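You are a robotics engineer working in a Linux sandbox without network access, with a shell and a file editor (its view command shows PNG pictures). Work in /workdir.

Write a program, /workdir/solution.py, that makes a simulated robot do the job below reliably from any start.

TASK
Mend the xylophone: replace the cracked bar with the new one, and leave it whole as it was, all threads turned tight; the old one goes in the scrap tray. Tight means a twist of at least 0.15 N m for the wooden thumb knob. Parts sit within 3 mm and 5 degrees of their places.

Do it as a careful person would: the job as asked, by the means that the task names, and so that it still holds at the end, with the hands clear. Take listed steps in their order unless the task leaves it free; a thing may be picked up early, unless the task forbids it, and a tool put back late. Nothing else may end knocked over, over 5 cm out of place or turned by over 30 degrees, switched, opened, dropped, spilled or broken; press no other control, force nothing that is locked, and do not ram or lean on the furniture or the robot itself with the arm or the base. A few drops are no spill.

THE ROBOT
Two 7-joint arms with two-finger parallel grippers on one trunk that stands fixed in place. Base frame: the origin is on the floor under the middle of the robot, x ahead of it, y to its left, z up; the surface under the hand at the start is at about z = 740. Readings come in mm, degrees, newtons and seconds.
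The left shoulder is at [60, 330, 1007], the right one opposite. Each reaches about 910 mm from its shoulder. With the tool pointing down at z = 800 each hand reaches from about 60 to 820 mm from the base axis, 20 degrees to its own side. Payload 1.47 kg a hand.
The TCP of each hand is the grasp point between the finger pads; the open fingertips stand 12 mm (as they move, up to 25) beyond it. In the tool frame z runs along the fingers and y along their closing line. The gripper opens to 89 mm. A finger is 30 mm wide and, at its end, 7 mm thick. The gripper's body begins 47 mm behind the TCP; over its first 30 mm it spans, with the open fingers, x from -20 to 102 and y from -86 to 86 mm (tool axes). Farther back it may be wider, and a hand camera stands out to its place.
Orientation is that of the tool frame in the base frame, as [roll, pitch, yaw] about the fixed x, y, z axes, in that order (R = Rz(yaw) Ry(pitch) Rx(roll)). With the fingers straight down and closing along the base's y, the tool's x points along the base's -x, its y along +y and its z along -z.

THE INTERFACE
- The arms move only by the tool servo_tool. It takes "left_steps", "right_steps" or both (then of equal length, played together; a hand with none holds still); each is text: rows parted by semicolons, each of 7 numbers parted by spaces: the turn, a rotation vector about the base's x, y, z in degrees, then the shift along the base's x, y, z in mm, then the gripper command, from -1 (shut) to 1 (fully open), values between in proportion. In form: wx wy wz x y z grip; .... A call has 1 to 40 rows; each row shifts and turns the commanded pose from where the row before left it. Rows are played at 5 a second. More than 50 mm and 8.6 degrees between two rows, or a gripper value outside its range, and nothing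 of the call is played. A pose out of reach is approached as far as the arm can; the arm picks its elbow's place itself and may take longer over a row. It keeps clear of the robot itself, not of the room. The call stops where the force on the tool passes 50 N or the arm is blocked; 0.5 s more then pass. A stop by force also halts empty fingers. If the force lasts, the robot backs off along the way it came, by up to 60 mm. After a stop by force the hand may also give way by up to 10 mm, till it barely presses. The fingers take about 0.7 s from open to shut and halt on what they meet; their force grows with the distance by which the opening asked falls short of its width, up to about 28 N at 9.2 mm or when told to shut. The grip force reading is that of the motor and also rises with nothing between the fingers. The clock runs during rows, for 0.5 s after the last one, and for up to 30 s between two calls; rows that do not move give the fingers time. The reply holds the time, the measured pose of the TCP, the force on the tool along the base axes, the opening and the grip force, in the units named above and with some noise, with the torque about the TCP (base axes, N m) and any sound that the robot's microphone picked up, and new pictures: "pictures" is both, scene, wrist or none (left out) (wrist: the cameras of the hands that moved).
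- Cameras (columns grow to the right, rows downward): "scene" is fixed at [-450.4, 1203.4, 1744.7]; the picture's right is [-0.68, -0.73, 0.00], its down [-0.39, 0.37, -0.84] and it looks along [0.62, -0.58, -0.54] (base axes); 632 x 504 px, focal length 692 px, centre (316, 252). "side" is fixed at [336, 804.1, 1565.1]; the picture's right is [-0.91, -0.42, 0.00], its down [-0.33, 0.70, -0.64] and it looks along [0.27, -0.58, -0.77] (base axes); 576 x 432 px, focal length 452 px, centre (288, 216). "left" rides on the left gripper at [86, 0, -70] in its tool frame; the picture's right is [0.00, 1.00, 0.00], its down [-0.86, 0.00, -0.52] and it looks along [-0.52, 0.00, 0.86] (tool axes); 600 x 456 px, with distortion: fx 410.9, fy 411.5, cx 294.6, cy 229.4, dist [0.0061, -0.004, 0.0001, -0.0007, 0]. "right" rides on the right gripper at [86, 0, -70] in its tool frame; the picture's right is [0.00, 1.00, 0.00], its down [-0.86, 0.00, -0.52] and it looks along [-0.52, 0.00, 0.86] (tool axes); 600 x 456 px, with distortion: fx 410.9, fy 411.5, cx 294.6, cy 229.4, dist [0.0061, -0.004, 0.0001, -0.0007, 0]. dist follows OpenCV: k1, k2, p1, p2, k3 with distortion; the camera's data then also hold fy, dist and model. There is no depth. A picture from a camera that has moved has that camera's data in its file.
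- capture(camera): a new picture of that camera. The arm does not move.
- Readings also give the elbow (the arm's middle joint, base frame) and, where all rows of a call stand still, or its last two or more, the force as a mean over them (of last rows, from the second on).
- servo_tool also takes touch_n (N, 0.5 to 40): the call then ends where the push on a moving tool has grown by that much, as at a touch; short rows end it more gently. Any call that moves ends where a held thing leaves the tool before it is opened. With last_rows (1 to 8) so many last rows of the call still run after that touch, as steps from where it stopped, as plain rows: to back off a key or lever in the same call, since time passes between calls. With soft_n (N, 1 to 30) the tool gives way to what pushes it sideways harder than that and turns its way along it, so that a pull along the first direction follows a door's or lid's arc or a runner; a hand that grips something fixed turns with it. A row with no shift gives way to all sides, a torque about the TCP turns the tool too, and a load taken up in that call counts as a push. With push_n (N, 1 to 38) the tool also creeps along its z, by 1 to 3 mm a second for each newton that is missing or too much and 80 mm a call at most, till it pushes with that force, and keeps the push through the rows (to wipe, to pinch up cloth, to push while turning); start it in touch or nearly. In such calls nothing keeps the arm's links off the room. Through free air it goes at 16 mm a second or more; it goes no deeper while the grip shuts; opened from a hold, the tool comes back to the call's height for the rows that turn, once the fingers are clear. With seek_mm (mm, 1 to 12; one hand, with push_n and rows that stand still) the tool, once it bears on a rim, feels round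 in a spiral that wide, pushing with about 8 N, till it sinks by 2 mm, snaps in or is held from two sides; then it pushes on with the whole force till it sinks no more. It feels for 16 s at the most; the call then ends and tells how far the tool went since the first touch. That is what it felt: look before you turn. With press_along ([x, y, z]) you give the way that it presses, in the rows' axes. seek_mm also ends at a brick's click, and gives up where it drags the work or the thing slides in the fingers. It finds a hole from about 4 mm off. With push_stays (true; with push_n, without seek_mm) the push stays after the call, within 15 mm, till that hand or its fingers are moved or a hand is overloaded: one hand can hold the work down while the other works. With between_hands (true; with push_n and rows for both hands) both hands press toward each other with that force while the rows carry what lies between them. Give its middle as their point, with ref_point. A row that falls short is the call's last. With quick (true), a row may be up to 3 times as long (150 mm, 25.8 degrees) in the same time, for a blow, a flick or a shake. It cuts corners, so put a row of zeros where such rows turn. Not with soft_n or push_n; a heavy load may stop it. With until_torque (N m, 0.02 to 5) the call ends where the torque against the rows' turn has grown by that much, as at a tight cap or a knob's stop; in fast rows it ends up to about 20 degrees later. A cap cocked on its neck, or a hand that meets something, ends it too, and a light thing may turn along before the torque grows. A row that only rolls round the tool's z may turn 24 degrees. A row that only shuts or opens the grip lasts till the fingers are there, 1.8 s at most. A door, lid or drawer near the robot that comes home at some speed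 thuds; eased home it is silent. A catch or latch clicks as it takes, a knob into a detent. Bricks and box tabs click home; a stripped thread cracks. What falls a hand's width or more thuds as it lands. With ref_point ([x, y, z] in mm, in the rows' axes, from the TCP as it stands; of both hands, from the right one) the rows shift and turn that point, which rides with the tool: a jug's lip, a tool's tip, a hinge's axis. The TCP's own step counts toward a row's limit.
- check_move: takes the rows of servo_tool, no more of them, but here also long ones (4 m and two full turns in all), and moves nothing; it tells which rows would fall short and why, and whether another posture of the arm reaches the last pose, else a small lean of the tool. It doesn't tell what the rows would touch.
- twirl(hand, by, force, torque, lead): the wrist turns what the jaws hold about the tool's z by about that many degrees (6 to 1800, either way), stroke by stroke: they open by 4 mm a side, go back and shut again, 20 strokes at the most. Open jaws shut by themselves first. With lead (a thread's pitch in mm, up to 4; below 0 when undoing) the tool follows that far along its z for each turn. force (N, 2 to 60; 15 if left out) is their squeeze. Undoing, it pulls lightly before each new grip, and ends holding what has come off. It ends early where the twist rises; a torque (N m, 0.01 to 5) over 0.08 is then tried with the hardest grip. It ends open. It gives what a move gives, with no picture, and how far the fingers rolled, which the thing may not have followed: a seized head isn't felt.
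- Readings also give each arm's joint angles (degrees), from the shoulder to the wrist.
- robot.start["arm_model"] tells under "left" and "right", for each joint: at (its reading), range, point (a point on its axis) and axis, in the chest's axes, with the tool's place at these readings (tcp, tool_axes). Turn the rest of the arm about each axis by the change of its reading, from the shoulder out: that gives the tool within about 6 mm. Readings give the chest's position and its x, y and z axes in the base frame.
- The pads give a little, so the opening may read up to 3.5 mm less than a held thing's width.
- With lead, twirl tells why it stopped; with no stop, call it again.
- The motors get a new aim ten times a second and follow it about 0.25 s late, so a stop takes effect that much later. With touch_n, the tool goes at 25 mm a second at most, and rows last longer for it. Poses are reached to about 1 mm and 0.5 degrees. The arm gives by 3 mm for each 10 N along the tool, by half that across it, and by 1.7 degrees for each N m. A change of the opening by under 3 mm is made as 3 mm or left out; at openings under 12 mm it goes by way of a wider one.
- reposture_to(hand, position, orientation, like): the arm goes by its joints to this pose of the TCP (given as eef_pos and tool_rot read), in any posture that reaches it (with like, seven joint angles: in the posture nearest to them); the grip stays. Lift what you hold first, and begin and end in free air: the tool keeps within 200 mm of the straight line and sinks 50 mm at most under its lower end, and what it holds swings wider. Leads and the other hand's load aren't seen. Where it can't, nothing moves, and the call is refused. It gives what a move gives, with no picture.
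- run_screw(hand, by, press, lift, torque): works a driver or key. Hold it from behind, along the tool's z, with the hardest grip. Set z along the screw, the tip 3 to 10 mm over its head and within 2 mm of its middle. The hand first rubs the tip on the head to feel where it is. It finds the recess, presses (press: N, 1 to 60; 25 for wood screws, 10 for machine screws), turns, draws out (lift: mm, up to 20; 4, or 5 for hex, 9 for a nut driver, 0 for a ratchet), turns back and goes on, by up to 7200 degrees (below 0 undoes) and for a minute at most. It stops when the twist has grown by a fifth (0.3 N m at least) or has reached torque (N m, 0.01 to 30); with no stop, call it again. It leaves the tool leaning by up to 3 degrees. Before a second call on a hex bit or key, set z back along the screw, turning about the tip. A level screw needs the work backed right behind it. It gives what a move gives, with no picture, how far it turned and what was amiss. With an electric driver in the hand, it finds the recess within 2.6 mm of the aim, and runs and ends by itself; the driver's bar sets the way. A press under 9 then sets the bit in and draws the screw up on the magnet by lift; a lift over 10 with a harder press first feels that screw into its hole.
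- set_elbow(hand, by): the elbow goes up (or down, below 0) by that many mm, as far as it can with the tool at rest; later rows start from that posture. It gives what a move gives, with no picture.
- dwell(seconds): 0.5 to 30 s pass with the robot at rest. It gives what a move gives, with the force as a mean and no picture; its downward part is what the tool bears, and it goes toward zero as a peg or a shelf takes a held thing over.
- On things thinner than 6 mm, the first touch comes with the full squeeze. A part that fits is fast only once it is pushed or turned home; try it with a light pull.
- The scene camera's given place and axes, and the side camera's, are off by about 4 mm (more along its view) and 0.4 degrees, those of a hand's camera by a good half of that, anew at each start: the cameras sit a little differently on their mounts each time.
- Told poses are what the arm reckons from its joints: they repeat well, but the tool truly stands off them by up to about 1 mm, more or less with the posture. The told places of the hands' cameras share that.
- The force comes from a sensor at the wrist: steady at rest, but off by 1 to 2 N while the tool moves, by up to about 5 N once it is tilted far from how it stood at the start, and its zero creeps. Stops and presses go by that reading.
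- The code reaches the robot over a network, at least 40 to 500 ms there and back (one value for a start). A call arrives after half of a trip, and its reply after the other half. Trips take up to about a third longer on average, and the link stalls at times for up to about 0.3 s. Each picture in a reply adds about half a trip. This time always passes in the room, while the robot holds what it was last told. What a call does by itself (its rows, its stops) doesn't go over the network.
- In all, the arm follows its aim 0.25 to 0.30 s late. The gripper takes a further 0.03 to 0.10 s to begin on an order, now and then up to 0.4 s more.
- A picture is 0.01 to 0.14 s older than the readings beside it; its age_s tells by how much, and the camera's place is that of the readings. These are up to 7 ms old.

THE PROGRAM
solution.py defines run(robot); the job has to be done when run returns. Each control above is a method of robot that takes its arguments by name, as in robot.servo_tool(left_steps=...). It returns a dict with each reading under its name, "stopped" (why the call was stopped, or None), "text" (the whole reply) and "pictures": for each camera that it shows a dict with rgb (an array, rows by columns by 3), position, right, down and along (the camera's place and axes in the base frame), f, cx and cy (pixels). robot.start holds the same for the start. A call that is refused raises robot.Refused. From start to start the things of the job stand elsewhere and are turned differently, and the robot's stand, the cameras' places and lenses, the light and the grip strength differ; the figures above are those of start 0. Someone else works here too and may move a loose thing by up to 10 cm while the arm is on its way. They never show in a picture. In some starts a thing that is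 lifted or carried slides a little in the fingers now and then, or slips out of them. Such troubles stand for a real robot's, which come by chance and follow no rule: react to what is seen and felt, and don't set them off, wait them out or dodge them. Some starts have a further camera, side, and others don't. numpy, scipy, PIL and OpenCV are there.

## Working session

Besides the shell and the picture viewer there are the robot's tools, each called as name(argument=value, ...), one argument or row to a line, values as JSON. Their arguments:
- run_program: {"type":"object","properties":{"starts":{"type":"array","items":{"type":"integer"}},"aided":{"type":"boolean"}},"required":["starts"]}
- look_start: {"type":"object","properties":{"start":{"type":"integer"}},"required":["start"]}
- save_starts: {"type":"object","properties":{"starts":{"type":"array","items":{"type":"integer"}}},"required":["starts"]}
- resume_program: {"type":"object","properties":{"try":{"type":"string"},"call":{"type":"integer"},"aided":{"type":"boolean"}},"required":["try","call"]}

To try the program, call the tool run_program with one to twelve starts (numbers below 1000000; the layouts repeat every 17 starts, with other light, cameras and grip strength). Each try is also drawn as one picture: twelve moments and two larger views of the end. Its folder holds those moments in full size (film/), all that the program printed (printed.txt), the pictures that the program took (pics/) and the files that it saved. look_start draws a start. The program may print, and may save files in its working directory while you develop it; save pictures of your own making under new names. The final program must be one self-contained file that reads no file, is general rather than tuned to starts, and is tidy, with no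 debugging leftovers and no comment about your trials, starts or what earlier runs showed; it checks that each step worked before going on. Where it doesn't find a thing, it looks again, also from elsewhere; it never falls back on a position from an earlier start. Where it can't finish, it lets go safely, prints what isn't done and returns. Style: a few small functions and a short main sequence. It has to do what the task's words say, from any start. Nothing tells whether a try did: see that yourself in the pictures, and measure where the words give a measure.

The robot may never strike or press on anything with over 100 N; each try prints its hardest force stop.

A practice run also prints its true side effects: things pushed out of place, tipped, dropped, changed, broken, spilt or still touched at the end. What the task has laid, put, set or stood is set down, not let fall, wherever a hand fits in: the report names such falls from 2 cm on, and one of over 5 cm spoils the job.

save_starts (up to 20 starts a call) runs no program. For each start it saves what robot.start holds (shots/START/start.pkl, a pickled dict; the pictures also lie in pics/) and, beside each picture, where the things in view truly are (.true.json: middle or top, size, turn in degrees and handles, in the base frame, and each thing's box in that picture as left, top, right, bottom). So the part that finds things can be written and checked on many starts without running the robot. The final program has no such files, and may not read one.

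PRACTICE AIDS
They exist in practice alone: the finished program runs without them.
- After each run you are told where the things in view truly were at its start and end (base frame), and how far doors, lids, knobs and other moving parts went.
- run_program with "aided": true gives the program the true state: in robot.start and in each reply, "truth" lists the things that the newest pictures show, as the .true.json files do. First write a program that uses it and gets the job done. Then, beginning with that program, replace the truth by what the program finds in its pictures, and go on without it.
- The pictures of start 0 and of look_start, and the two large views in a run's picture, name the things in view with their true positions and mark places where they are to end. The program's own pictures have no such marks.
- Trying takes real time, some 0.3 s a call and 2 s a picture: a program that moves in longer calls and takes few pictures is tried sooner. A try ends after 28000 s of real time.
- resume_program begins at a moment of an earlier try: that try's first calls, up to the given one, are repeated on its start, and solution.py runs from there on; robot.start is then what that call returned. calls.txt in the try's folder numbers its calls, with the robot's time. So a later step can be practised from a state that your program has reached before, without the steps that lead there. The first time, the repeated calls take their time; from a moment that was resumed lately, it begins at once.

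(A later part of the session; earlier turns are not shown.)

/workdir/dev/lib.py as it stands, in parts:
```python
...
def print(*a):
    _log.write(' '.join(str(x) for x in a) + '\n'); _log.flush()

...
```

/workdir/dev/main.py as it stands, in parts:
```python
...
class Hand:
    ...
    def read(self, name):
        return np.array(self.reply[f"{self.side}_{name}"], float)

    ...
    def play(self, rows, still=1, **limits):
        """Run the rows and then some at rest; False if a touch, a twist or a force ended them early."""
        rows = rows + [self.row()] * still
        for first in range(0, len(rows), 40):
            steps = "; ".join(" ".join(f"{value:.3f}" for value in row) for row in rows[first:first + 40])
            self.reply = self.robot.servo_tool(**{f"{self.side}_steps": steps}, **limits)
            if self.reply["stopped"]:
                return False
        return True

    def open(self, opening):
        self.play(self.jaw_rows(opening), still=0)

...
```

run_program(
  starts=[141,145,148,149],
  aided=true,
)

```text
start 141: the program ran to its end; ended at 418 s after 250 calls; force stops 0; side effects: none; picture: runs/039_start141/film.png
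truly, at the start (base frame, mm): toy xylophone middle [641.0, 113.0, 765.0], turned -90.0 degrees; red bar middle [641.0, 221.0, 776.0], turned -90.0 degrees; orange bar middle [641.0, 167.0, 776.0], turned -90.0 degrees; yellow bar middle [641.0, 113.0, 776.0], turned -90.0 degrees; new bar middle [630.0, 398.0, 758.0], turned -92.0 degrees; blue bar middle [641.0, 5.0, 776.0], turned -90.0 degrees; wooden thumb knob middle [591.0, 221.0, 790.0], turned -90.0 degrees; wooden thumb knob middle [690.0, 221.0, 790.0], turned -90.0 degrees; wooden thumb knob middle [594.0, 167.0, 790.0], turned -90.0 degrees; wooden thumb knob middle [687.0, 167.0, 790.0], turned -90.0 degrees; wooden thumb knob middle [597.0, 113.0, 790.0], turned -90.0 degrees; wooden thumb knob middle [684.0, 113.0, 790.0], turned -90.0 degrees; wooden thumb knob middle [600.0, 59.0, 790.0], turned -90.0 degrees; wooden thumb knob middle [681.0, 59.0, 790.0], turned -90.0 degrees; wooden thumb knob middle [603.0, 5.0, 790.0], turned -90.0 degrees; wooden thumb knob middle [678.0, 5.0, 790.0], turned -90.0 degrees
truly, at the end (base frame, mm): toy xylophone middle [638.0, 113.0, 765.0], turned -92.0 degrees; red bar middle [641.0, 221.0, 776.0], turned -92.0 degrees; orange bar middle [639.0, 167.0, 776.0], turned -92.0 degrees; yellow bar middle [638.0, 113.0, 776.0], turned -92.0 degrees; new bar middle [630.0, 398.0, 758.0], turned -92.0 degrees; blue bar middle [635.0, 5.0, 776.0], turned -92.0 degrees; wooden thumb knob middle [591.0, 222.0, 790.0], turned -91.0 degrees; wooden thumb knob middle [690.0, 220.0, 790.0], turned -91.0 degrees; wooden thumb knob middle [592.0, 168.0, 790.0], turned -91.0 degrees; wooden thumb knob middle [686.0, 166.0, 790.0], turned -91.0 degrees; wooden thumb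 knob middle [594.0, 114.0, 790.0], turned -91.0 degrees; wooden thumb knob middle [681.0, 112.0, 790.0], turned -91.0 degrees; wooden thumb knob middle [596.0, 60.0, 790.0], turned -100.0 degrees; wooden thumb knob middle [677.0, 58.0, 790.0], turned -91.0 degrees; wooden thumb knob middle [598.0, 6.0, 790.0], turned -91.0 degrees; wooden thumb knob middle [672.0, 4.0, 790.0], turned -91.0 degrees
xy -90.0 -92 -9 -8 -9 -8 -11 -9 -9 -9 -9 -8 -8 -8 -8 -8

start 145: the program ran to its end; ended at 496 s after 249 calls; force stops 0; side effects: none; picture: runs/039_start145/film.png
truly, at the start (base frame, mm): toy xylophone middle [641.0, 113.0, 765.0], turned -90.0 degrees; red bar middle [641.0, 221.0, 776.0], turned -90.0 degrees; orange bar middle [641.0, 167.0, 776.0], turned -90.0 degrees; yellow bar middle [641.0, 113.0, 776.0], turned -90.0 degrees; new bar middle [636.0, 413.0, 758.0], turned -62.0 degrees; blue bar middle [641.0, 5.0, 776.0], turned -90.0 degrees; wooden thumb knob middle [591.0, 221.0, 790.0], turned -90.0 degrees; wooden thumb knob middle [690.0, 221.0, 790.0], turned -90.0 degrees; wooden thumb knob middle [594.0, 167.0, 790.0], turned -90.0 degrees; wooden thumb knob middle [687.0, 167.0, 790.0], turned -90.0 degrees; wooden thumb knob middle [597.0, 113.0, 790.0], turned -90.0 degrees; wooden thumb knob middle [684.0, 113.0, 790.0], turned -90.0 degrees; wooden thumb knob middle [600.0, 59.0, 790.0], turned -90.0 degrees; wooden thumb knob middle [681.0, 59.0, 790.0], turned -90.0 degrees; wooden thumb knob middle [603.0, 5.0, 790.0], turned -90.0 degrees; wooden thumb knob middle [678.0, 5.0, 790.0], turned -90.0 degrees
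truly, at the end (base frame, mm): toy xylophone middle [638.0, 114.0, 765.0], turned -91.0 degrees; red bar middle [641.0, 222.0, 776.0], turned -91.0 degrees; orange bar middle [640.0, 168.0, 776.0], turned -91.0 degrees; yellow bar middle [638.0, 114.0, 776.0], turned -91.0 degrees; new bar middle [636.0, 413.0, 758.0], turned -62.0 degrees; blue bar middle [636.0, 6.0, 776.0], turned -91.0 degrees; wooden thumb knob middle [591.0, 223.0, 790.0], turned -91.0 degrees; wooden thumb knob middle [691.0, 221.0, 790.0], turned -91.0 degrees; wooden thumb knob middle [593.0, 169.0, 790.0], turned -91.0 degrees; wooden thumb knob middle [686.0, 167.0, 790.0], turned -91.0 degrees; wooden thumb knob middle [595.0, 115.0, 790.0], turned -91.0 degrees; wooden thumb knob middle [682.0, 113.0, 790.0], turned -91.0 degrees; wooden thumb knob middle [597.0, 61.0, 790.0], turned -100.0 degrees; wooden thumb knob middle [678.0, 59.0, 790.0], turned -91.0 degrees; wooden thumb knob middle [599.0, 7.0, 790.0], turned -91.0 degrees; wooden thumb knob middle [673.0, 5.0, 790.0], turned -91.0 degrees
xy -90.0 -91 -9 -10 -9 -8 -13 -8 -8 -9 -9 -9 -9 -9 -9 -9

start 148: the program ran to its end; ended at 417 s after 249 calls; force stops 0; side effects: none; picture: runs/039_start148/film.png
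truly, at the start (base frame, mm): toy xylophone middle [605.0, 149.0, 765.0], turned -90.0 degrees; red bar middle [605.0, 257.0, 776.0], turned -90.0 degrees; orange bar middle [605.0, 203.0, 776.0], turned -90.0 degrees; yellow bar middle [605.0, 149.0, 776.0], turned -90.0 degrees; new bar middle [610.0, 435.0, 758.0], turned -83.0 degrees; blue bar middle [605.0, 41.0, 776.0], turned -90.0 degrees; wooden thumb knob middle [555.0, 257.0, 790.0], turned -90.0 degrees; wooden thumb knob middle [655.0, 257.0, 790.0], turned -90.0 degrees; wooden thumb knob middle [559.0, 203.0, 790.0], turned -90.0 degrees; wooden thumb knob middle [652.0, 203.0, 790.0], turned -90.0 degrees; wooden thumb knob middle [562.0, 149.0, 790.0], turned -90.0 degrees; wooden thumb knob middle [649.0, 149.0, 790.0], turned -90.0 degrees; wooden thumb knob middle [565.0, 95.0, 790.0], turned -90.0 degrees; wooden thumb knob middle [646.0, 95.0, 790.0], turned -90.0 degrees; wooden thumb knob middle [568.0, 41.0, 790.0], turned -90.0 degrees; wooden thumb knob middle [643.0, 41.0, 790.0], turned -90.0 degrees
truly, at the end (base frame, mm): toy xylophone middle [599.0, 155.0, 765.0], turned -91.0 degrees; red bar middle [602.0, 263.0, 776.0], turned -91.0 degrees; orange bar middle [600.0, 209.0, 776.0], turned -91.0 degrees; yellow bar middle [599.0, 155.0, 776.0], turned -91.0 degrees; new bar middle [610.0, 435.0, 758.0], turned -83.0 degrees; blue bar middle [596.0, 47.0, 776.0], turned -91.0 degrees; wooden thumb knob middle [552.0, 264.0, 790.0], turned -91.0 degrees; wooden thumb knob middle [652.0, 262.0, 790.0], turned -91.0 degrees; wooden thumb knob middle [554.0, 210.0, 790.0], turned -91.0 degrees; wooden thumb knob middle [647.0, 208.0, 790.0], turned -91.0 degrees; wooden thumb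 knob middle [556.0, 156.0, 790.0], turned -91.0 degrees; wooden thumb knob middle [643.0, 154.0, 790.0], turned -91.0 degrees; wooden thumb knob middle [557.0, 102.0, 790.0], turned -100.0 degrees; wooden thumb knob middle [638.0, 100.0, 790.0], turned -91.0 degrees; wooden thumb knob middle [559.0, 48.0, 790.0], turned -91.0 degrees; wooden thumb knob middle [634.0, 46.0, 790.0], turned -91.0 degrees
xy -90.0 -91 -8 -8 -8 -9 -9 -9 -9 -9 -8 -10NO -9 -9 -14 -9

start 149: the program ran to its end; ended at 503 s after 250 calls; force stops 0; side effects: none; picture: runs/039_start149/film.png
truly, at the start (base frame, mm): toy xylophone middle [711.0, 184.0, 765.0], turned -90.0 degrees; red bar middle [711.0, 292.0, 776.0], turned -90.0 degrees; orange bar middle [711.0, 238.0, 776.0], turned -90.0 degrees; yellow bar middle [711.0, 184.0, 776.0], turned -90.0 degrees; new bar middle [710.0, 469.0, 758.0], turned -100.0 degrees; blue bar middle [711.0, 76.0, 776.0], turned -90.0 degrees; wooden thumb knob middle [662.0, 292.0, 790.0], turned -90.0 degrees; wooden thumb knob middle [761.0, 292.0, 790.0], turned -90.0 degrees; wooden thumb knob middle [665.0, 238.0, 790.0], turned -90.0 degrees; wooden thumb knob middle [758.0, 238.0, 790.0], turned -90.0 degrees; wooden thumb knob middle [668.0, 184.0, 790.0], turned -90.0 degrees; wooden thumb knob middle [755.0, 184.0, 790.0], turned -90.0 degrees; wooden thumb knob middle [671.0, 130.0, 790.0], turned -90.0 degrees; wooden thumb knob middle [752.0, 130.0, 790.0], turned -90.0 degrees; wooden thumb knob middle [674.0, 76.0, 790.0], turned -90.0 degrees; wooden thumb knob middle [749.0, 76.0, 790.0], turned -90.0 degrees
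truly, at the end (base frame, mm): toy xylophone middle [708.0, 183.0, 765.0], turned -91.0 degrees; red bar middle [710.0, 291.0, 776.0], turned -91.0 degrees; orange bar middle [709.0, 237.0, 776.0], turned -91.0 degrees; yellow bar middle [708.0, 183.0, 776.0], turned -91.0 degrees; new bar middle [710.0, 469.0, 758.0], turned -100.0 degrees; blue bar middle [706.0, 75.0, 776.0], turned -91.0 degrees; wooden thumb knob middle [661.0, 292.0, 790.0], turned -91.0 degrees; wooden thumb knob middle [760.0, 290.0, 790.0], turned -91.0 degrees; wooden thumb knob middle [663.0, 238.0, 790.0], turned -91.0 degrees; wooden thumb knob middle [756.0, 236.0, 790.0], turned -91.0 degrees; wooden thumb knob middle [665.0, 184.0, 790.0], turned -91.0 degrees; wooden thumb knob middle [752.0, 182.0, 790.0], turned -91.0 degrees; wooden thumb knob middle [667.0, 130.0, 790.0], turned -99.0 degrees; wooden thumb knob middle [747.0, 129.0, 790.0], turned -91.0 degrees; wooden thumb knob middle [669.0, 76.0, 790.0], turned -91.0 degrees; wooden thumb knob middle [743.0, 75.0, 790.0], turned -91.0 degrees
xy -90.0 -91 -9 -9 -8 -9 -8 -9 -8 -8 -8 -9 -9 -8 -8 -8
```

```bash
cd /workdir; diff dev/main_029.py dev/main.py; awk 'length>120' dev/main.py | wc -l; python3 -m pyflakes dev/main.py 2>&1 | head; grep -n "truth\|open(\"\|open('\|pickle\|start [0-9]" dev/main.py; cp dev/main.py dev/main_040.py; cp dev/main.py solution.py; wc -l solution.py
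```

```text
20c20
< TIGHT = 0.2                         # N m; the twist asked for, with a margin
---
> SEATED, TIGHT = 0.1, 0.18           # N m; the twist of a knob on its seat, and the one asked for with a margin
636d635
<     hand.go(level(spot, TABLE + KNOB_GRIP + 14, hand.pose[5]), pace=20)
663,666c662,665
<         if hand.feel_level(start[2] - 4) > 1.5:
<             stroke = hand.rise_rows(-2) + hand.spin_rows(-STROKE, lead=THREAD_PITCH) + hand.rise_rows(2)
<             if bears_pull(hand, stroke, idle):
<                 return True
---
>         hand.feel_level(start[2] - 5)
>         stroke = hand.rise_rows(-2) + hand.spin_rows(-STROKE, lead=THREAD_PITCH) + hand.rise_rows(2)
>         if bears_pull(hand, stroke, idle):
>             return True
671c670
<     """Turn the seated knob till it stands the full twist, then as far on as the pads take it."""
---
>     """Turn the seated knob on as far as the pads take it; True if it then stands the full twist."""
674,677c673,678
<     if hand.play(hand.spin_rows(-60, pace=3), until_torque=TIGHT):
<         return False
<     hand.play(hand.spin_rows(-36, pace=3))
<     return hand.holds(KNOB_WIDTH)
---
>     hand.play(hand.spin_rows(-90, pace=3))
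>     hand.open(35)
>     idle = hand.read("torque")[2]
>     hand.shut()
>     missing = max(TIGHT - (hand.read("torque")[2] - idle), 0.02)
>     return not hand.play(hand.spin_rows(-60, pace=3), until_torque=missing) and hand.holds(KNOB_WIDTH)
687c688
<         easy = hand.play(hand.spin_rows(-STROKE, lead=THREAD_PITCH), until_torque=TIGHT / 2)
---
>         easy = hand.play(hand.spin_rows(-STROKE, lead=THREAD_PITCH), until_torque=SEATED)
843c844
<             hand.clear(TABLE + 200)
---
>             hand.rest()
0
python3.13: No module named pyflakes
864 solution.py
```

```bash
cd /workdir; python3 - <<'E'
p='dev/main.py'; s=open(p).read()
old='''            if self.reply["stopped"]:
                return False
'''
new='''            if self.reply["stopped"]:
                if "left the tool" in self.reply["stopped"]:
                    print(f"A part slipped out of the {self.side} hand.")
                return False
'''
assert s.count(old)==1; open(p,'w').write(s.replace(old,new))
E
cp dev/main.py dev/main_040.py; cp dev/main.py solution.py; python3 -c "
import ast,sys
t=ast.parse(open('solution.py').read())
names={n.id for n in ast.walk(t) if isinstance(n,ast.Name) and isinstance(n.ctx,ast.Load)}|{n.attr for n in ast.walk(t) if isinstance(n,ast.Attribute)}
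defs=[n.name for n in ast.walk(t) if isinstance(n,(ast.FunctionDef,ast.ClassDef))]+[x.id for n in t.body if isinstance(n,ast.Assign) for tg in n.targets for x in ast.walk(tg) if isinstance(x,ast.Name)]
print('unused:',[d for d in defs if d not in names and d not in('run','__init__')])"
```

```text
unused: ['STUD_TOP', 'KNOB_HEIGHT']
```

run_program(
  starts=[200,201,202,203,204,205,206,207,208,209,210,211],
  aided=false,
)

```text
start 200: the program ran to its end; ended at 462 s after 230 calls; force stops 0; side effects: none; picture: runs/040_start200/film.png
truly, at the start (base frame, mm): toy xylophone middle [711.0, 184.0, 765.0], turned -90.0 degrees; red bar middle [711.0, 292.0, 776.0], turned -90.0 degrees; orange bar middle [711.0, 238.0, 776.0], turned -90.0 degrees; yellow bar middle [711.0, 184.0, 776.0], turned -90.0 degrees; new bar middle [710.0, 469.0, 758.0], turned -100.0 degrees; blue bar middle [711.0, 76.0, 776.0], turned -90.0 degrees; wooden thumb knob middle [662.0, 292.0, 790.0], turned -90.0 degrees; wooden thumb knob middle [761.0, 292.0, 790.0], turned -90.0 degrees; wooden thumb knob middle [665.0, 238.0, 790.0], turned -90.0 degrees; wooden thumb knob middle [758.0, 238.0, 790.0], turned -90.0 degrees; wooden thumb knob middle [668.0, 184.0, 790.0], turned -90.0 degrees; wooden thumb knob middle [755.0, 184.0, 790.0], turned -90.0 degrees; wooden thumb knob middle [671.0, 130.0, 790.0], turned -90.0 degrees; wooden thumb knob middle [752.0, 130.0, 790.0], turned -90.0 degrees; wooden thumb knob middle [674.0, 76.0, 790.0], turned -90.0 degrees; wooden thumb knob middle [749.0, 76.0, 790.0], turned -90.0 degrees
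truly, at the end (base frame, mm): toy xylophone middle [684.0, 192.0, 765.0], turned -86.0 degrees; red bar middle [676.0, 299.0, 776.0], turned -86.0 degrees; orange bar middle [680.0, 246.0, 776.0], turned -86.0 degrees; yellow bar middle [684.0, 192.0, 776.0], turned -86.0 degrees; new bar middle [688.0, 138.0, 776.0], turned -86.0 degrees; blue bar middle [692.0, 84.0, 776.0], turned -86.0 degrees; wooden thumb knob middle [626.0, 296.0, 790.0], turned -86.0 degrees; wooden thumb knob middle [725.0, 303.0, 790.0], turned -86.0 degrees; wooden thumb knob middle [633.0, 242.0, 790.0], turned -86.0 degrees; wooden thumb knob middle [726.0, 249.0, 790.0], turned -86.0 degrees; wooden thumb knob middle [641.0, 188.0, 790.0], turned -86.0 degrees; wooden thumb knob middle [727.0, 195.0, 790.0], turned -86.0 degrees; wooden thumb knob middle [562.0, 105.0, 748.0], turned 51.0 degrees; wooden thumb knob middle [585.0, 231.0, 748.0], turned 55.0 degrees; wooden thumb knob middle [655.0, 81.0, 790.0], turned -86.0 degrees; wooden thumb knob middle [729.0, 87.0, 790.0], turned -86.0 degrees
Stopped: the knob was not found. Not done: screwing the far knob tight, screwing the near knob tight, putting the xylophone back in its place.

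start 201: the program ran to its end; ended at 619 s after 270 calls; force stops 0; side effects: none; picture: runs/040_start201/film.png
truly, at the start (base frame, mm): toy xylophone middle [535.0, 78.0, 765.0], turned -90.0 degrees; red bar middle [535.0, 186.0, 776.0], turned -90.0 degrees; orange bar middle [535.0, 132.0, 776.0], turned -90.0 degrees; yellow bar middle [535.0, 78.0, 776.0], turned -90.0 degrees; new bar middle [531.0, 380.0, 758.0], turned -74.0 degrees; blue bar middle [535.0, -30.0, 776.0], turned -90.0 degrees; wooden thumb knob middle [485.0, 186.0, 790.0], turned -90.0 degrees; wooden thumb knob middle [584.0, 186.0, 790.0], turned -90.0 degrees; wooden thumb knob middle [488.0, 132.0, 790.0], turned -90.0 degrees; wooden thumb knob middle [581.0, 132.0, 790.0], turned -90.0 degrees; wooden thumb knob middle [491.0, 78.0, 790.0], turned -90.0 degrees; wooden thumb knob middle [578.0, 78.0, 790.0], turned -90.0 degrees; wooden thumb knob middle [494.0, 24.0, 790.0], turned -90.0 degrees; wooden thumb knob middle [575.0, 24.0, 790.0], turned -90.0 degrees; wooden thumb knob middle [497.0, -30.0, 790.0], turned -90.0 degrees; wooden thumb knob middle [572.0, -30.0, 790.0], turned -90.0 degrees
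truly, at the end (base frame, mm): toy xylophone middle [533.0, 76.0, 765.0], turned -90.0 degrees; red bar middle [534.0, 184.0, 776.0], turned -90.0 degrees; orange bar middle [534.0, 130.0, 776.0], turned -90.0 degrees; yellow bar middle [533.0, 76.0, 776.0], turned -90.0 degrees; new bar middle [533.0, 23.0, 776.0], turned -90.0 degrees; blue bar middle [533.0, -32.0, 776.0], turned -90.0 degrees; wooden thumb knob middle [485.0, 185.0, 790.0], turned -90.0 degrees; wooden thumb knob middle [584.0, 184.0, 790.0], turned -90.0 degrees; wooden thumb knob middle [487.0, 131.0, 790.0], turned -90.0 degrees; wooden thumb knob middle [581.0, 130.0, 790.0], turned -90.0 degrees; wooden thumb knob middle [490.0, 77.0, 790.0], turned -90.0 degrees; wooden thumb knob middle [577.0, 76.0, 790.0], turned -90.0 degrees; wooden thumb knob middle [493.0, 23.0, 790.0], turned 165.0 degrees; wooden thumb knob middle [573.0, 22.0, 790.0], turned 141.0 degrees; wooden thumb knob middle [495.0, -31.0, 790.0], turned -90.0 degrees; wooden thumb knob middle [570.0, -32.0, 790.0], turned -90.0 degrees
A part slipped out of the left hand.
The xylophone is mended.

start 202: the program ran to its end; ended at 736 s after 312 calls; force stops 0; side effects: none; picture: runs/040_start202/film.png
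truly, at the start (base frame, mm): toy xylophone middle [641.0, 43.0, 765.0], turned -90.0 degrees; red bar middle [641.0, 151.0, 776.0], turned -90.0 degrees; orange bar middle [641.0, 97.0, 776.0], turned -90.0 degrees; yellow bar middle [641.0, 43.0, 776.0], turned -90.0 degrees; new bar middle [626.0, 341.0, 758.0], turned -106.0 degrees; blue bar middle [641.0, -65.0, 776.0], turned -90.0 degrees; wooden thumb knob middle [591.0, 151.0, 790.0], turned -90.0 degrees; wooden thumb knob middle [690.0, 151.0, 790.0], turned -90.0 degrees; wooden thumb knob middle [594.0, 97.0, 790.0], turned -90.0 degrees; wooden thumb knob middle [687.0, 97.0, 790.0], turned -90.0 degrees; wooden thumb knob middle [597.0, 43.0, 790.0], turned -90.0 degrees; wooden thumb knob middle [684.0, 43.0, 790.0], turned -90.0 degrees; wooden thumb knob middle [600.0, -11.0, 790.0], turned -90.0 degrees; wooden thumb knob middle [681.0, -11.0, 790.0], turned -90.0 degrees; wooden thumb knob middle [603.0, -65.0, 790.0], turned -90.0 degrees; wooden thumb knob middle [678.0, -65.0, 790.0], turned -90.0 degrees
truly, at the end (base frame, mm): toy xylophone middle [637.0, 39.0, 765.0], turned -92.0 degrees; red bar middle [640.0, 147.0, 776.0], turned -92.0 degrees; orange bar middle [638.0, 93.0, 776.0], turned -92.0 degrees; yellow bar middle [637.0, 39.0, 776.0], turned -92.0 degrees; new bar middle [636.0, -14.0, 776.0], turned -92.0 degrees; blue bar middle [634.0, -69.0, 776.0], turned -92.0 degrees; wooden thumb knob middle [590.0, 148.0, 790.0], turned -91.0 degrees; wooden thumb knob middle [690.0, 145.0, 790.0], turned -91.0 degrees; wooden thumb knob middle [592.0, 94.0, 790.0], turned -91.0 degrees; wooden thumb knob middle [685.0, 92.0, 790.0], turned -91.0 degrees; wooden thumb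 knob middle [594.0, 40.0, 790.0], turned -91.0 degrees; wooden thumb knob middle [681.0, 38.0, 790.0], turned -91.0 degrees; wooden thumb knob middle [595.0, -14.0, 790.0], turned 161.0 degrees; wooden thumb knob middle [676.0, -16.0, 790.0], turned 135.0 degrees; wooden thumb knob middle [597.0, -68.0, 790.0], turned -91.0 degrees; wooden thumb knob middle [671.0, -70.0, 790.0], turned -91.0 degrees
The xylophone is mended.

start 203: the program ran to its end; ended at 631 s after 266 calls; force stops 0; side effects: none; picture: runs/040_start203/film.png
truly, at the start (base frame, mm): toy xylophone middle [641.0, 113.0, 765.0], turned -90.0 degrees; red bar middle [641.0, 221.0, 776.0], turned -90.0 degrees; orange bar middle [641.0, 167.0, 776.0], turned -90.0 degrees; yellow bar middle [641.0, 113.0, 776.0], turned -90.0 degrees; new bar middle [621.0, 404.0, 758.0], turned -85.0 degrees; blue bar middle [641.0, 5.0, 776.0], turned -90.0 degrees; wooden thumb knob middle [591.0, 221.0, 790.0], turned -90.0 degrees; wooden thumb knob middle [690.0, 221.0, 790.0], turned -90.0 degrees; wooden thumb knob middle [594.0, 167.0, 790.0], turned -90.0 degrees; wooden thumb knob middle [687.0, 167.0, 790.0], turned -90.0 degrees; wooden thumb knob middle [597.0, 113.0, 790.0], turned -90.0 degrees; wooden thumb knob middle [684.0, 113.0, 790.0], turned -90.0 degrees; wooden thumb knob middle [600.0, 59.0, 790.0], turned -90.0 degrees; wooden thumb knob middle [681.0, 59.0, 790.0], turned -90.0 degrees; wooden thumb knob middle [603.0, 5.0, 790.0], turned -90.0 degrees; wooden thumb knob middle [678.0, 5.0, 790.0], turned -90.0 degrees
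truly, at the end (base frame, mm): toy xylophone middle [640.0, 112.0, 765.0], turned -90.0 degrees; red bar middle [641.0, 220.0, 776.0], turned -90.0 degrees; orange bar middle [640.0, 166.0, 776.0], turned -90.0 degrees; yellow bar middle [640.0, 112.0, 776.0], turned -90.0 degrees; new bar middle [640.0, 58.0, 776.0], turned -90.0 degrees; blue bar middle [639.0, 4.0, 776.0], turned -90.0 degrees; wooden thumb knob middle [591.0, 221.0, 790.0], turned -90.0 degrees; wooden thumb knob middle [691.0, 220.0, 790.0], turned -90.0 degrees; wooden thumb knob middle [594.0, 167.0, 790.0], turned -90.0 degrees; wooden thumb knob middle [687.0, 166.0, 790.0], turned -90.0 degrees; wooden thumb knob middle [596.0, 113.0, 790.0], turned -90.0 degrees; wooden thumb knob middle [683.0, 112.0, 790.0], turned -90.0 degrees; wooden thumb knob middle [599.0, 59.0, 790.0], turned 154.0 degrees; wooden thumb knob middle [680.0, 58.0, 790.0], turned 163.0 degrees; wooden thumb knob middle [602.0, 5.0, 790.0], turned -90.0 degrees; wooden thumb knob middle [676.0, 4.0, 790.0], turned -90.0 degrees
The xylophone is mended.

start 204: the program ran to its end; ended at 630 s after 292 calls; force stops 0; side effects: none; picture: runs/040_start204/film.png
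truly, at the start (base frame, mm): toy xylophone middle [641.0, 255.0, 765.0], turned -90.0 degrees; red bar middle [641.0, 363.0, 776.0], turned -90.0 degrees; orange bar middle [641.0, 309.0, 776.0], turned -90.0 degrees; yellow bar middle [641.0, 255.0, 776.0], turned -90.0 degrees; new bar middle [647.0, 558.0, 758.0], turned -98.0 degrees; blue bar middle [641.0, 147.0, 776.0], turned -90.0 degrees; wooden thumb knob middle [591.0, 363.0, 790.0], turned -90.0 degrees; wooden thumb knob middle [690.0, 363.0, 790.0], turned -90.0 degrees; wooden thumb knob middle [594.0, 309.0, 790.0], turned -90.0 degrees; wooden thumb knob middle [687.0, 309.0, 790.0], turned -90.0 degrees; wooden thumb knob middle [597.0, 255.0, 790.0], turned -90.0 degrees; wooden thumb knob middle [684.0, 255.0, 790.0], turned -90.0 degrees; wooden thumb knob middle [600.0, 201.0, 790.0], turned -90.0 degrees; wooden thumb knob middle [681.0, 201.0, 790.0], turned -90.0 degrees; wooden thumb knob middle [603.0, 147.0, 790.0], turned -90.0 degrees; wooden thumb knob middle [678.0, 147.0, 790.0], turned -90.0 degrees
truly, at the end (base frame, mm): toy xylophone middle [643.0, 253.0, 765.0], turned -89.0 degrees; red bar middle [641.0, 361.0, 776.0], turned -89.0 degrees; orange bar middle [642.0, 307.0, 776.0], turned -89.0 degrees; yellow bar middle [643.0, 253.0, 776.0], turned -89.0 degrees; new bar middle [643.0, 200.0, 776.0], turned -89.0 degrees; blue bar middle [644.0, 145.0, 776.0], turned -89.0 degrees; wooden thumb knob middle [591.0, 360.0, 790.0], turned -89.0 degrees; wooden thumb knob middle [691.0, 362.0, 790.0], turned -89.0 degrees; wooden thumb knob middle [595.0, 307.0, 790.0], turned -89.0 degrees; wooden thumb knob middle [688.0, 308.0, 790.0], turned -89.0 degrees; wooden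 thumb knob middle [599.0, 253.0, 790.0], turned -89.0 degrees; wooden thumb knob middle [686.0, 254.0, 790.0], turned -89.0 degrees; wooden thumb knob middle [603.0, 199.0, 790.0], turned -147.0 degrees; wooden thumb knob middle [684.0, 200.0, 790.0], turned 159.0 degrees; wooden thumb knob middle [607.0, 145.0, 790.0], turned -89.0 degrees; wooden thumb knob middle [682.0, 146.0, 790.0], turned -89.0 degrees
The xylophone is mended.

start 205: the program ran to its end; ended at 520 s after 233 calls; force stops 1, the hardest at 50 N; side effects: none; picture: runs/040_start205/film.png
truly, at the start (base frame, mm): toy xylophone middle [676.0, 78.0, 765.0], turned -90.0 degrees; red bar middle [676.0, 186.0, 776.0], turned -90.0 degrees; orange bar middle [676.0, 132.0, 776.0], turned -90.0 degrees; yellow bar middle [676.0, 78.0, 776.0], turned -90.0 degrees; new bar middle [668.0, 365.0, 758.0], turned -100.0 degrees; blue bar middle [676.0, -30.0, 776.0], turned -90.0 degrees; wooden thumb knob middle [626.0, 186.0, 790.0], turned -90.0 degrees; wooden thumb knob middle [726.0, 186.0, 790.0], turned -90.0 degrees; wooden thumb knob middle [629.0, 132.0, 790.0], turned -90.0 degrees; wooden thumb knob middle [723.0, 132.0, 790.0], turned -90.0 degrees; wooden thumb knob middle [632.0, 78.0, 790.0], turned -90.0 degrees; wooden thumb knob middle [719.0, 78.0, 790.0], turned -90.0 degrees; wooden thumb knob middle [636.0, 24.0, 790.0], turned -90.0 degrees; wooden thumb knob middle [716.0, 24.0, 790.0], turned -90.0 degrees; wooden thumb knob middle [639.0, -30.0, 790.0], turned -90.0 degrees; wooden thumb knob middle [713.0, -30.0, 790.0], turned -90.0 degrees
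truly, at the end (base frame, mm): toy xylophone middle [649.0, 92.0, 765.0], turned -84.0 degrees; red bar middle [639.0, 200.0, 776.0], turned -84.0 degrees; orange bar middle [644.0, 146.0, 776.0], turned -84.0 degrees; yellow bar middle [649.0, 92.0, 776.0], turned -84.0 degrees; new bar middle [654.0, 39.0, 776.0], turned -84.0 degrees; blue bar middle [660.0, -15.0, 776.0], turned -84.0 degrees; wooden thumb knob middle [589.0, 195.0, 790.0], turned -84.0 degrees; wooden thumb knob middle [688.0, 205.0, 790.0], turned -84.0 degrees; wooden thumb knob middle [598.0, 142.0, 790.0], turned -84.0 degrees; wooden thumb knob middle [690.0, 151.0, 790.0], turned -84.0 degrees; wooden thumb knob middle [606.0, 88.0, 790.0], turned -85.0 degrees; wooden thumb knob middle [693.0, 97.0, 790.0], turned -84.0 degrees; wooden thumb knob middle [526.0, 3.0, 748.0], turned 41.0 degrees; wooden thumb knob middle [561.0, 106.0, 748.0], turned 44.0 degrees; wooden thumb knob middle [623.0, -19.0, 790.0], turned -84.0 degrees; wooden thumb knob middle [697.0, -11.0, 790.0], turned -84.0 degrees
Stopped: a knob does not go onto its stud. Not done: screwing the far knob tight, screwing the near knob tight, putting the xylophone back in its place.

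start 206: the program ran to its end; ended at 672 s after 280 calls; force stops 0; side effects: none; picture: runs/040_start206/film.png
truly, at the start (base frame, mm): toy xylophone middle [605.0, 7.0, 765.0], turned -90.0 degrees; red bar middle [605.0, 115.0, 776.0], turned -90.0 degrees; orange bar middle [605.0, 61.0, 776.0], turned -90.0 degrees; yellow bar middle [605.0, 7.0, 776.0], turned -90.0 degrees; new bar middle [602.0, 309.0, 758.0], turned -101.0 degrees; blue bar middle [605.0, -101.0, 776.0], turned -90.0 degrees; wooden thumb knob middle [555.0, 115.0, 790.0], turned -90.0 degrees; wooden thumb knob middle [655.0, 115.0, 790.0], turned -90.0 degrees; wooden thumb knob middle [559.0, 61.0, 790.0], turned -90.0 degrees; wooden thumb knob middle [652.0, 61.0, 790.0], turned -90.0 degrees; wooden thumb knob middle [562.0, 7.0, 790.0], turned -90.0 degrees; wooden thumb knob middle [649.0, 7.0, 790.0], turned -90.0 degrees; wooden thumb knob middle [565.0, -47.0, 790.0], turned -90.0 degrees; wooden thumb knob middle [646.0, -47.0, 790.0], turned -90.0 degrees; wooden thumb knob middle [568.0, -101.0, 790.0], turned -90.0 degrees; wooden thumb knob middle [643.0, -101.0, 790.0], turned -90.0 degrees
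truly, at the end (base frame, mm): toy xylophone middle [608.0, 5.0, 765.0], turned -89.0 degrees; red bar middle [607.0, 113.0, 776.0], turned -89.0 degrees; orange bar middle [607.0, 59.0, 776.0], turned -89.0 degrees; yellow bar middle [608.0, 5.0, 776.0], turned -89.0 degrees; new bar middle [610.0, -49.0, 776.0], turned -89.0 degrees; blue bar middle [610.0, -103.0, 776.0], turned -89.0 degrees; wooden thumb knob middle [557.0, 112.0, 790.0], turned -89.0 degrees; wooden thumb knob middle [656.0, 114.0, 790.0], turned -89.0 degrees; wooden thumb knob middle [561.0, 58.0, 790.0], turned -89.0 degrees; wooden thumb knob middle [654.0, 60.0, 790.0], turned -89.0 degrees; wooden thumb knob middle [565.0, 4.0, 790.0], turned -89.0 degrees; wooden thumb knob middle [652.0, 6.0, 790.0], turned -89.0 degrees; wooden thumb knob middle [569.0, -50.0, 790.0], turned 156.0 degrees; wooden thumb knob middle [650.0, -49.0, 790.0], turned 162.0 degrees; wooden thumb knob middle [573.0, -104.0, 790.0], turned -89.0 degrees; wooden thumb knob middle [647.0, -103.0, 790.0], turned -89.0 degrees
A part slipped out of the left hand.
The xylophone is mended.

start 207: the program ran to its end; ended at 622 s after 266 calls; force stops 0; side effects: none; picture: runs/040_start207/film.png
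truly, at the start (base frame, mm): toy xylophone middle [638.0, 117.0, 765.0], turned -98.0 degrees; red bar middle [652.0, 224.0, 776.0], turned -98.0 degrees; orange bar middle [645.0, 171.0, 776.0], turned -98.0 degrees; yellow bar middle [638.0, 117.0, 776.0], turned -98.0 degrees; new bar middle [640.0, 405.0, 758.0], turned -94.0 degrees; blue bar middle [623.0, 10.0, 776.0], turned -98.0 degrees; wooden thumb knob middle [603.0, 231.0, 790.0], turned -98.0 degrees; wooden thumb knob middle [701.0, 218.0, 790.0], turned -98.0 degrees; wooden thumb knob middle [599.0, 177.0, 790.0], turned -98.0 degrees; wooden thumb knob middle [691.0, 164.0, 790.0], turned -98.0 degrees; wooden thumb knob middle [594.0, 123.0, 790.0], turned -98.0 degrees; wooden thumb knob middle [681.0, 111.0, 790.0], turned -98.0 degrees; wooden thumb knob middle [590.0, 69.0, 790.0], turned -98.0 degrees; wooden thumb knob middle [670.0, 58.0, 790.0], turned -98.0 degrees; wooden thumb knob middle [586.0, 15.0, 790.0], turned -98.0 degrees; wooden thumb knob middle [660.0, 5.0, 790.0], turned -98.0 degrees
truly, at the end (base frame, mm): toy xylophone middle [638.0, 115.0, 765.0], turned -98.0 degrees; red bar middle [652.0, 222.0, 776.0], turned -98.0 degrees; orange bar middle [645.0, 168.0, 776.0], turned -98.0 degrees; yellow bar middle [638.0, 115.0, 776.0], turned -98.0 degrees; new bar middle [631.0, 62.0, 776.0], turned -98.0 degrees; blue bar middle [623.0, 8.0, 776.0], turned -98.0 degrees; wooden thumb knob middle [603.0, 228.0, 790.0], turned -98.0 degrees; wooden thumb knob middle [702.0, 215.0, 790.0], turned -98.0 degrees; wooden thumb knob middle [599.0, 175.0, 790.0], turned -98.0 degrees; wooden thumb knob middle [691.0, 162.0, 790.0], turned -98.0 degrees; wooden thumb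 knob middle [595.0, 121.0, 790.0], turned -98.0 degrees; wooden thumb knob middle [681.0, 109.0, 790.0], turned -98.0 degrees; wooden thumb knob middle [590.0, 67.0, 790.0], turned 149.0 degrees; wooden thumb knob middle [670.0, 56.0, 790.0], turned 160.0 degrees; wooden thumb knob middle [586.0, 13.0, 790.0], turned -98.0 degrees; wooden thumb knob middle [660.0, 3.0, 790.0], turned -98.0 degrees
The xylophone is mended.

start 208: the program ran to its end; ended at 602 s after 259 calls; force stops 0; side effects: none; picture: runs/040_start208/film.png
truly, at the start (base frame, mm): toy xylophone middle [570.0, 113.0, 765.0], turned -90.0 degrees; red bar middle [570.0, 221.0, 776.0], turned -90.0 degrees; orange bar middle [570.0, 167.0, 776.0], turned -90.0 degrees; yellow bar middle [570.0, 113.0, 776.0], turned -90.0 degrees; new bar middle [576.0, 411.0, 758.0], turned -98.0 degrees; blue bar middle [570.0, 5.0, 776.0], turned -90.0 degrees; wooden thumb knob middle [520.0, 221.0, 790.0], turned -90.0 degrees; wooden thumb knob middle [620.0, 221.0, 790.0], turned -90.0 degrees; wooden thumb knob middle [523.0, 167.0, 790.0], turned -90.0 degrees; wooden thumb knob middle [617.0, 167.0, 790.0], turned -90.0 degrees; wooden thumb knob middle [526.0, 113.0, 790.0], turned -90.0 degrees; wooden thumb knob middle [613.0, 113.0, 790.0], turned -90.0 degrees; wooden thumb knob middle [530.0, 59.0, 790.0], turned -90.0 degrees; wooden thumb knob middle [610.0, 59.0, 790.0], turned -90.0 degrees; wooden thumb knob middle [533.0, 5.0, 790.0], turned -90.0 degrees; wooden thumb knob middle [607.0, 5.0, 790.0], turned -90.0 degrees
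truly, at the end (base frame, mm): toy xylophone middle [569.0, 111.0, 765.0], turned -91.0 degrees; red bar middle [571.0, 219.0, 776.0], turned -91.0 degrees; orange bar middle [570.0, 165.0, 776.0], turned -91.0 degrees; yellow bar middle [569.0, 111.0, 776.0], turned -91.0 degrees; new bar middle [569.0, 58.0, 776.0], turned -91.0 degrees; blue bar middle [568.0, 3.0, 776.0], turned -91.0 degrees; wooden thumb knob middle [521.0, 220.0, 790.0], turned -91.0 degrees; wooden thumb knob middle [621.0, 219.0, 790.0], turned -91.0 degrees; wooden thumb knob middle [523.0, 166.0, 790.0], turned -91.0 degrees; wooden thumb knob middle [617.0, 165.0, 790.0], turned -91.0 degrees; wooden thumb knob middle [526.0, 112.0, 790.0], turned -91.0 degrees; wooden thumb knob middle [613.0, 111.0, 790.0], turned -91.0 degrees; wooden thumb knob middle [528.0, 58.0, 790.0], turned 151.0 degrees; wooden thumb knob middle [609.0, 57.0, 790.0], turned 165.0 degrees; wooden thumb knob middle [531.0, 4.0, 790.0], turned -91.0 degrees; wooden thumb knob middle [605.0, 3.0, 790.0], turned -91.0 degrees
The xylophone is mended.

start 209: the program ran to its end; ended at 606 s after 278 calls; force stops 0; side effects: none; picture: runs/040_start209/film.png
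truly, at the start (base frame, mm): toy xylophone middle [641.0, 113.0, 765.0], turned -90.0 degrees; red bar middle [641.0, 221.0, 776.0], turned -90.0 degrees; orange bar middle [641.0, 167.0, 776.0], turned -90.0 degrees; yellow bar middle [641.0, 113.0, 776.0], turned -90.0 degrees; new bar middle [630.0, 398.0, 758.0], turned -92.0 degrees; blue bar middle [641.0, 5.0, 776.0], turned -90.0 degrees; wooden thumb knob middle [591.0, 221.0, 790.0], turned -90.0 degrees; wooden thumb knob middle [690.0, 221.0, 790.0], turned -90.0 degrees; wooden thumb knob middle [594.0, 167.0, 790.0], turned -90.0 degrees; wooden thumb knob middle [687.0, 167.0, 790.0], turned -90.0 degrees; wooden thumb knob middle [597.0, 113.0, 790.0], turned -90.0 degrees; wooden thumb knob middle [684.0, 113.0, 790.0], turned -90.0 degrees; wooden thumb knob middle [600.0, 59.0, 790.0], turned -90.0 degrees; wooden thumb knob middle [681.0, 59.0, 790.0], turned -90.0 degrees; wooden thumb knob middle [603.0, 5.0, 790.0], turned -90.0 degrees; wooden thumb knob middle [678.0, 5.0, 790.0], turned -90.0 degrees
truly, at the end (base frame, mm): toy xylophone middle [641.0, 113.0, 765.0], turned -90.0 degrees; red bar middle [641.0, 221.0, 776.0], turned -90.0 degrees; orange bar middle [641.0, 167.0, 776.0], turned -90.0 degrees; yellow bar middle [641.0, 113.0, 776.0], turned -90.0 degrees; new bar middle [642.0, 59.0, 776.0], turned -90.0 degrees; blue bar middle [641.0, 5.0, 776.0], turned -90.0 degrees; wooden thumb knob middle [591.0, 221.0, 790.0], turned -90.0 degrees; wooden thumb knob middle [690.0, 221.0, 790.0], turned -90.0 degrees; wooden thumb knob middle [594.0, 167.0, 790.0], turned -90.0 degrees; wooden thumb knob middle [687.0, 167.0, 790.0], turned -90.0 degrees; wooden thumb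 knob middle [597.0, 113.0, 790.0], turned -90.0 degrees; wooden thumb knob middle [684.0, 113.0, 790.0], turned -90.0 degrees; wooden thumb knob middle [601.0, 59.0, 790.0], turned 174.0 degrees; wooden thumb knob middle [681.0, 59.0, 790.0], turned 161.0 degrees; wooden thumb knob middle [604.0, 5.0, 790.0], turned -90.0 degrees; wooden thumb knob middle [678.0, 5.0, 790.0], turned -90.0 degrees
The xylophone is mended.

start 210: the program ran to its end; ended at 607 s after 255 calls; force stops 0; side effects: none; picture: runs/040_start210/film.png
truly, at the start (base frame, mm): toy xylophone middle [676.0, 148.0, 765.0], turned -90.0 degrees; red bar middle [676.0, 256.0, 776.0], turned -90.0 degrees; orange bar middle [676.0, 202.0, 776.0], turned -90.0 degrees; yellow bar middle [676.0, 148.0, 776.0], turned -90.0 degrees; new bar middle [672.0, 450.0, 758.0], turned -83.0 degrees; blue bar middle [676.0, 40.0, 776.0], turned -90.0 degrees; wooden thumb knob middle [626.0, 256.0, 790.0], turned -90.0 degrees; wooden thumb knob middle [726.0, 256.0, 790.0], turned -90.0 degrees; wooden thumb knob middle [629.0, 202.0, 790.0], turned -90.0 degrees; wooden thumb knob middle [723.0, 202.0, 790.0], turned -90.0 degrees; wooden thumb knob middle [632.0, 148.0, 790.0], turned -90.0 degrees; wooden thumb knob middle [719.0, 148.0, 790.0], turned -90.0 degrees; wooden thumb knob middle [636.0, 94.0, 790.0], turned -90.0 degrees; wooden thumb knob middle [716.0, 94.0, 790.0], turned -90.0 degrees; wooden thumb knob middle [639.0, 40.0, 790.0], turned -90.0 degrees; wooden thumb knob middle [713.0, 40.0, 790.0], turned -90.0 degrees
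truly, at the end (base frame, mm): toy xylophone middle [674.0, 147.0, 765.0], turned -90.0 degrees; red bar middle [675.0, 255.0, 776.0], turned -90.0 degrees; orange bar middle [675.0, 201.0, 776.0], turned -90.0 degrees; yellow bar middle [674.0, 147.0, 776.0], turned -90.0 degrees; new bar middle [675.0, 94.0, 776.0], turned -90.0 degrees; blue bar middle [674.0, 39.0, 776.0], turned -90.0 degrees; wooden thumb knob middle [625.0, 255.0, 790.0], turned -90.0 degrees; wooden thumb knob middle [725.0, 255.0, 790.0], turned -90.0 degrees; wooden thumb knob middle [628.0, 201.0, 790.0], turned -90.0 degrees; wooden thumb knob middle [721.0, 201.0, 790.0], turned -90.0 degrees; wooden thumb knob middle [631.0, 147.0, 790.0], turned -90.0 degrees; wooden thumb knob middle [718.0, 147.0, 790.0], turned -90.0 degrees; wooden thumb knob middle [634.0, 93.0, 790.0], turned 156.0 degrees; wooden thumb knob middle [715.0, 93.0, 790.0], turned 166.0 degrees; wooden thumb knob middle [637.0, 39.0, 790.0], turned -90.0 degrees; wooden thumb knob middle [711.0, 39.0, 790.0], turned -90.0 degrees
The xylophone is mended.

start 211: the program ran to its end; ended at 655 s after 288 calls; force stops 0; side effects: none; picture: runs/040_start211/film.png
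truly, at the start (base frame, mm): toy xylophone middle [641.0, 43.0, 765.0], turned -90.0 degrees; red bar middle [641.0, 151.0, 776.0], turned -90.0 degrees; orange bar middle [641.0, 97.0, 776.0], turned -90.0 degrees; yellow bar middle [641.0, 43.0, 776.0], turned -90.0 degrees; new bar middle [611.0, 332.0, 758.0], turned -74.0 degrees; blue bar middle [641.0, -65.0, 776.0], turned -90.0 degrees; wooden thumb knob middle [591.0, 151.0, 790.0], turned -90.0 degrees; wooden thumb knob middle [690.0, 151.0, 790.0], turned -90.0 degrees; wooden thumb knob middle [594.0, 97.0, 790.0], turned -90.0 degrees; wooden thumb knob middle [687.0, 97.0, 790.0], turned -90.0 degrees; wooden thumb knob middle [597.0, 43.0, 790.0], turned -90.0 degrees; wooden thumb knob middle [684.0, 43.0, 790.0], turned -90.0 degrees; wooden thumb knob middle [600.0, -11.0, 790.0], turned -90.0 degrees; wooden thumb knob middle [681.0, -11.0, 790.0], turned -90.0 degrees; wooden thumb knob middle [603.0, -65.0, 790.0], turned -90.0 degrees; wooden thumb knob middle [678.0, -65.0, 790.0], turned -90.0 degrees
truly, at the end (base frame, mm): toy xylophone middle [638.0, 48.0, 765.0], turned -89.0 degrees; red bar middle [637.0, 156.0, 776.0], turned -89.0 degrees; orange bar middle [637.0, 102.0, 776.0], turned -89.0 degrees; yellow bar middle [638.0, 48.0, 776.0], turned -89.0 degrees; new bar middle [639.0, -5.0, 776.0], turned -89.0 degrees; blue bar middle [639.0, -60.0, 776.0], turned -89.0 degrees; wooden thumb knob middle [587.0, 155.0, 790.0], turned -89.0 degrees; wooden thumb knob middle [687.0, 156.0, 790.0], turned -89.0 degrees; wooden thumb knob middle [591.0, 101.0, 790.0], turned -89.0 degrees; wooden thumb knob middle [684.0, 102.0, 790.0], turned -89.0 degrees; wooden thumb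 knob middle [595.0, 47.0, 790.0], turned -89.0 degrees; wooden thumb knob middle [682.0, 48.0, 790.0], turned -89.0 degrees; wooden thumb knob middle [598.0, -7.0, 790.0], turned 138.0 degrees; wooden thumb knob middle [679.0, -6.0, 790.0], turned 146.0 degrees; wooden thumb knob middle [602.0, -61.0, 790.0], turned -89.0 degrees; wooden thumb knob middle [676.0, -60.0, 790.0], turned -89.0 degrees
The xylophone is mended.
```

```bash
cd /workdir; for s in 200 205; do echo == $s; tail -75 runs/040_start$s/calls.txt | awk '{printf "%s:%s:%s ", $1,$2,substr($4,1,3)}'; echo; ls runs/040_start$s/pics | grep png | tail -22 | tr '\n' ' '; echo; done; cat dev/mont.py | head -30
```

```text
== 200
156:354.4:cap 157:355.9:ser 158:357.5:ser 159:357.6:cap 160:359.9:ser 161:360.0:cap 162:360.9:ser 163:364.4:ser 164:366.8:ser 165:368.0:ser 166:369.3:ser 167:370.9:ser 168:374.3:ser 169:374.4:cap 170:376.8:ser 171:376.8:cap 172:378.2:ser 173:378.3:cap 174:379.2:ser 175:382.7:ser 176:383.9:ser 177:385.0:ser 178:385.8:ser 179:387.4:ser 180:391.0:ser 181:391.1:cap 182:393.4:ser 183:393.5:cap 184:394.5:ser 185:397.9:ser 186:398.9:ser 187:400.0:ser 188:400.8:ser 189:402.4:ser 190:405.8:ser 191:405.9:cap 192:408.1:ser 193:408.1:cap 194:409.1:ser 195:412.3:ser 196:413.3:ser 197:415.0:ser 198:415.8:ser 199:418.1:ser 200:421.5:ser 201:421.6:cap 202:423.8:ser 203:423.9:cap 204:424.1:cap 205:426.0:ser 206:426.1:cap 207:426.3:cap 208:427.6:ser 209:430.1:ser 210:434.4:ser 211:434.5:cap 212:436.4:ser 213:436.5:cap 214:439.3:ser 215:439.4:cap 216:442.1:ser 217:443.5:ser 218:443.6:cap 219:445.6:ser 220:445.7:cap 221:448.4:ser 222:450.4:ser 223:450.5:cap 224:453.2:ser 225:453.3:cap 226:456.1:ser 227:459.2:ser 228:459.3:cap 229:461.4:ser 230:462.4:ser 
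193_left.png 195_left.png 203_left.png 206_left.png 208_left.png 216_left.png 218_left.png 227_left.png 229_left.png 238_left.png 240_left.png 241_scene.png 243_left.png 244_side.png 248_left.png 250_left.png 252_left.png 255_left.png 257_left.png 261_left.png 263_left.png 266_left.png 
== 205
159:396.9:ser 160:397.2:cap 161:402.4:ser 162:403.6:ser 163:405.2:ser 164:406.4:ser 165:406.7:cap 166:409.2:ser 167:409.5:cap 168:411.2:ser 169:413.0:ser 170:413.3:cap 171:415.9:ser 172:416.1:cap 173:417.3:ser 174:420.7:ser 175:423.3:ser 176:424.7:ser 177:426.1:ser 178:427.9:ser 179:431.3:ser 180:431.6:cap 181:434.1:ser 182:434.3:cap 183:435.9:ser 184:436.2:cap 185:437.4:ser 186:441.0:ser 187:442.2:ser 188:443.4:ser 189:445.0:ser 190:446.0:ser 191:448.3:ser 192:451.7:ser 193:452.0:cap 194:454.6:ser 195:454.9:cap 196:456.1:ser 197:459.5:ser 198:460.6:ser 199:461.9:ser 200:463.5:ser 201:464.5:ser 202:466.3:ser 203:469.9:ser 204:470.2:cap 205:471.8:ser 206:473.2:ser 207:476.8:ser 208:477.9:ser 209:479.5:ser 210:480.7:ser 211:482.3:ser 212:483.7:ser 213:484.0:cap 214:486.4:ser 215:486.6:cap 216:487.9:ser 217:491.3:ser 218:492.4:ser 219:494.5:ser 220:495.5:ser 221:497.9:ser 222:501.5:ser 223:501.8:cap 224:504.3:ser 225:504.6:cap 226:505.8:ser 227:509.4:ser 228:510.6:ser 229:512.6:ser 230:513.7:ser 231:516.0:ser 232:519.1:ser 233:520.3:ser 
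159_right.png 161_right.png 176_right.png 178_right.png 182_left.png 185_left.png 193_left.png 196_left.png 201_left.png 203_left.png 206_left.png 208_left.png 217_left.png 219_left.png 221_left.png 231_left.png 233_left.png 243_left.png 252_left.png 254_left.png 263_left.png 265_left.png 
import sys, cv2, numpy as np, pickle
out=sys.argv[1]; cols=int(sys.argv[2]); scale=float(sys.argv[3]); rot=int(sys.argv[4])
ims=[]
for f in sys.argv[5:]:
    im = pickle.load(open(f,'rb'))['pic']['rgb'][:,:,::-1].copy() if f.endswith('.pkl') else cv2.imread(f)
    if rot: im=im[::-1,::-1].copy()
    im=cv2.resize(im,(int(600*scale),int(456*scale)),interpolation=cv2.INTER_CUBIC if scale>1 else cv2.INTER_AREA)
    cv2.putText(im,'/'.join(f.split('/')[-3:]).replace('pics/','').replace('runs/',''),(5,18),0,0.55,(0,0,255),2)
    ims.append(im)
while len(ims)%cols: ims.append(np.zeros_like(ims[0]))
cv2.imwrite(out,np.vstack([np.hstack(ims[r:r+cols]) for r in range(0,len(ims),cols)]))
```

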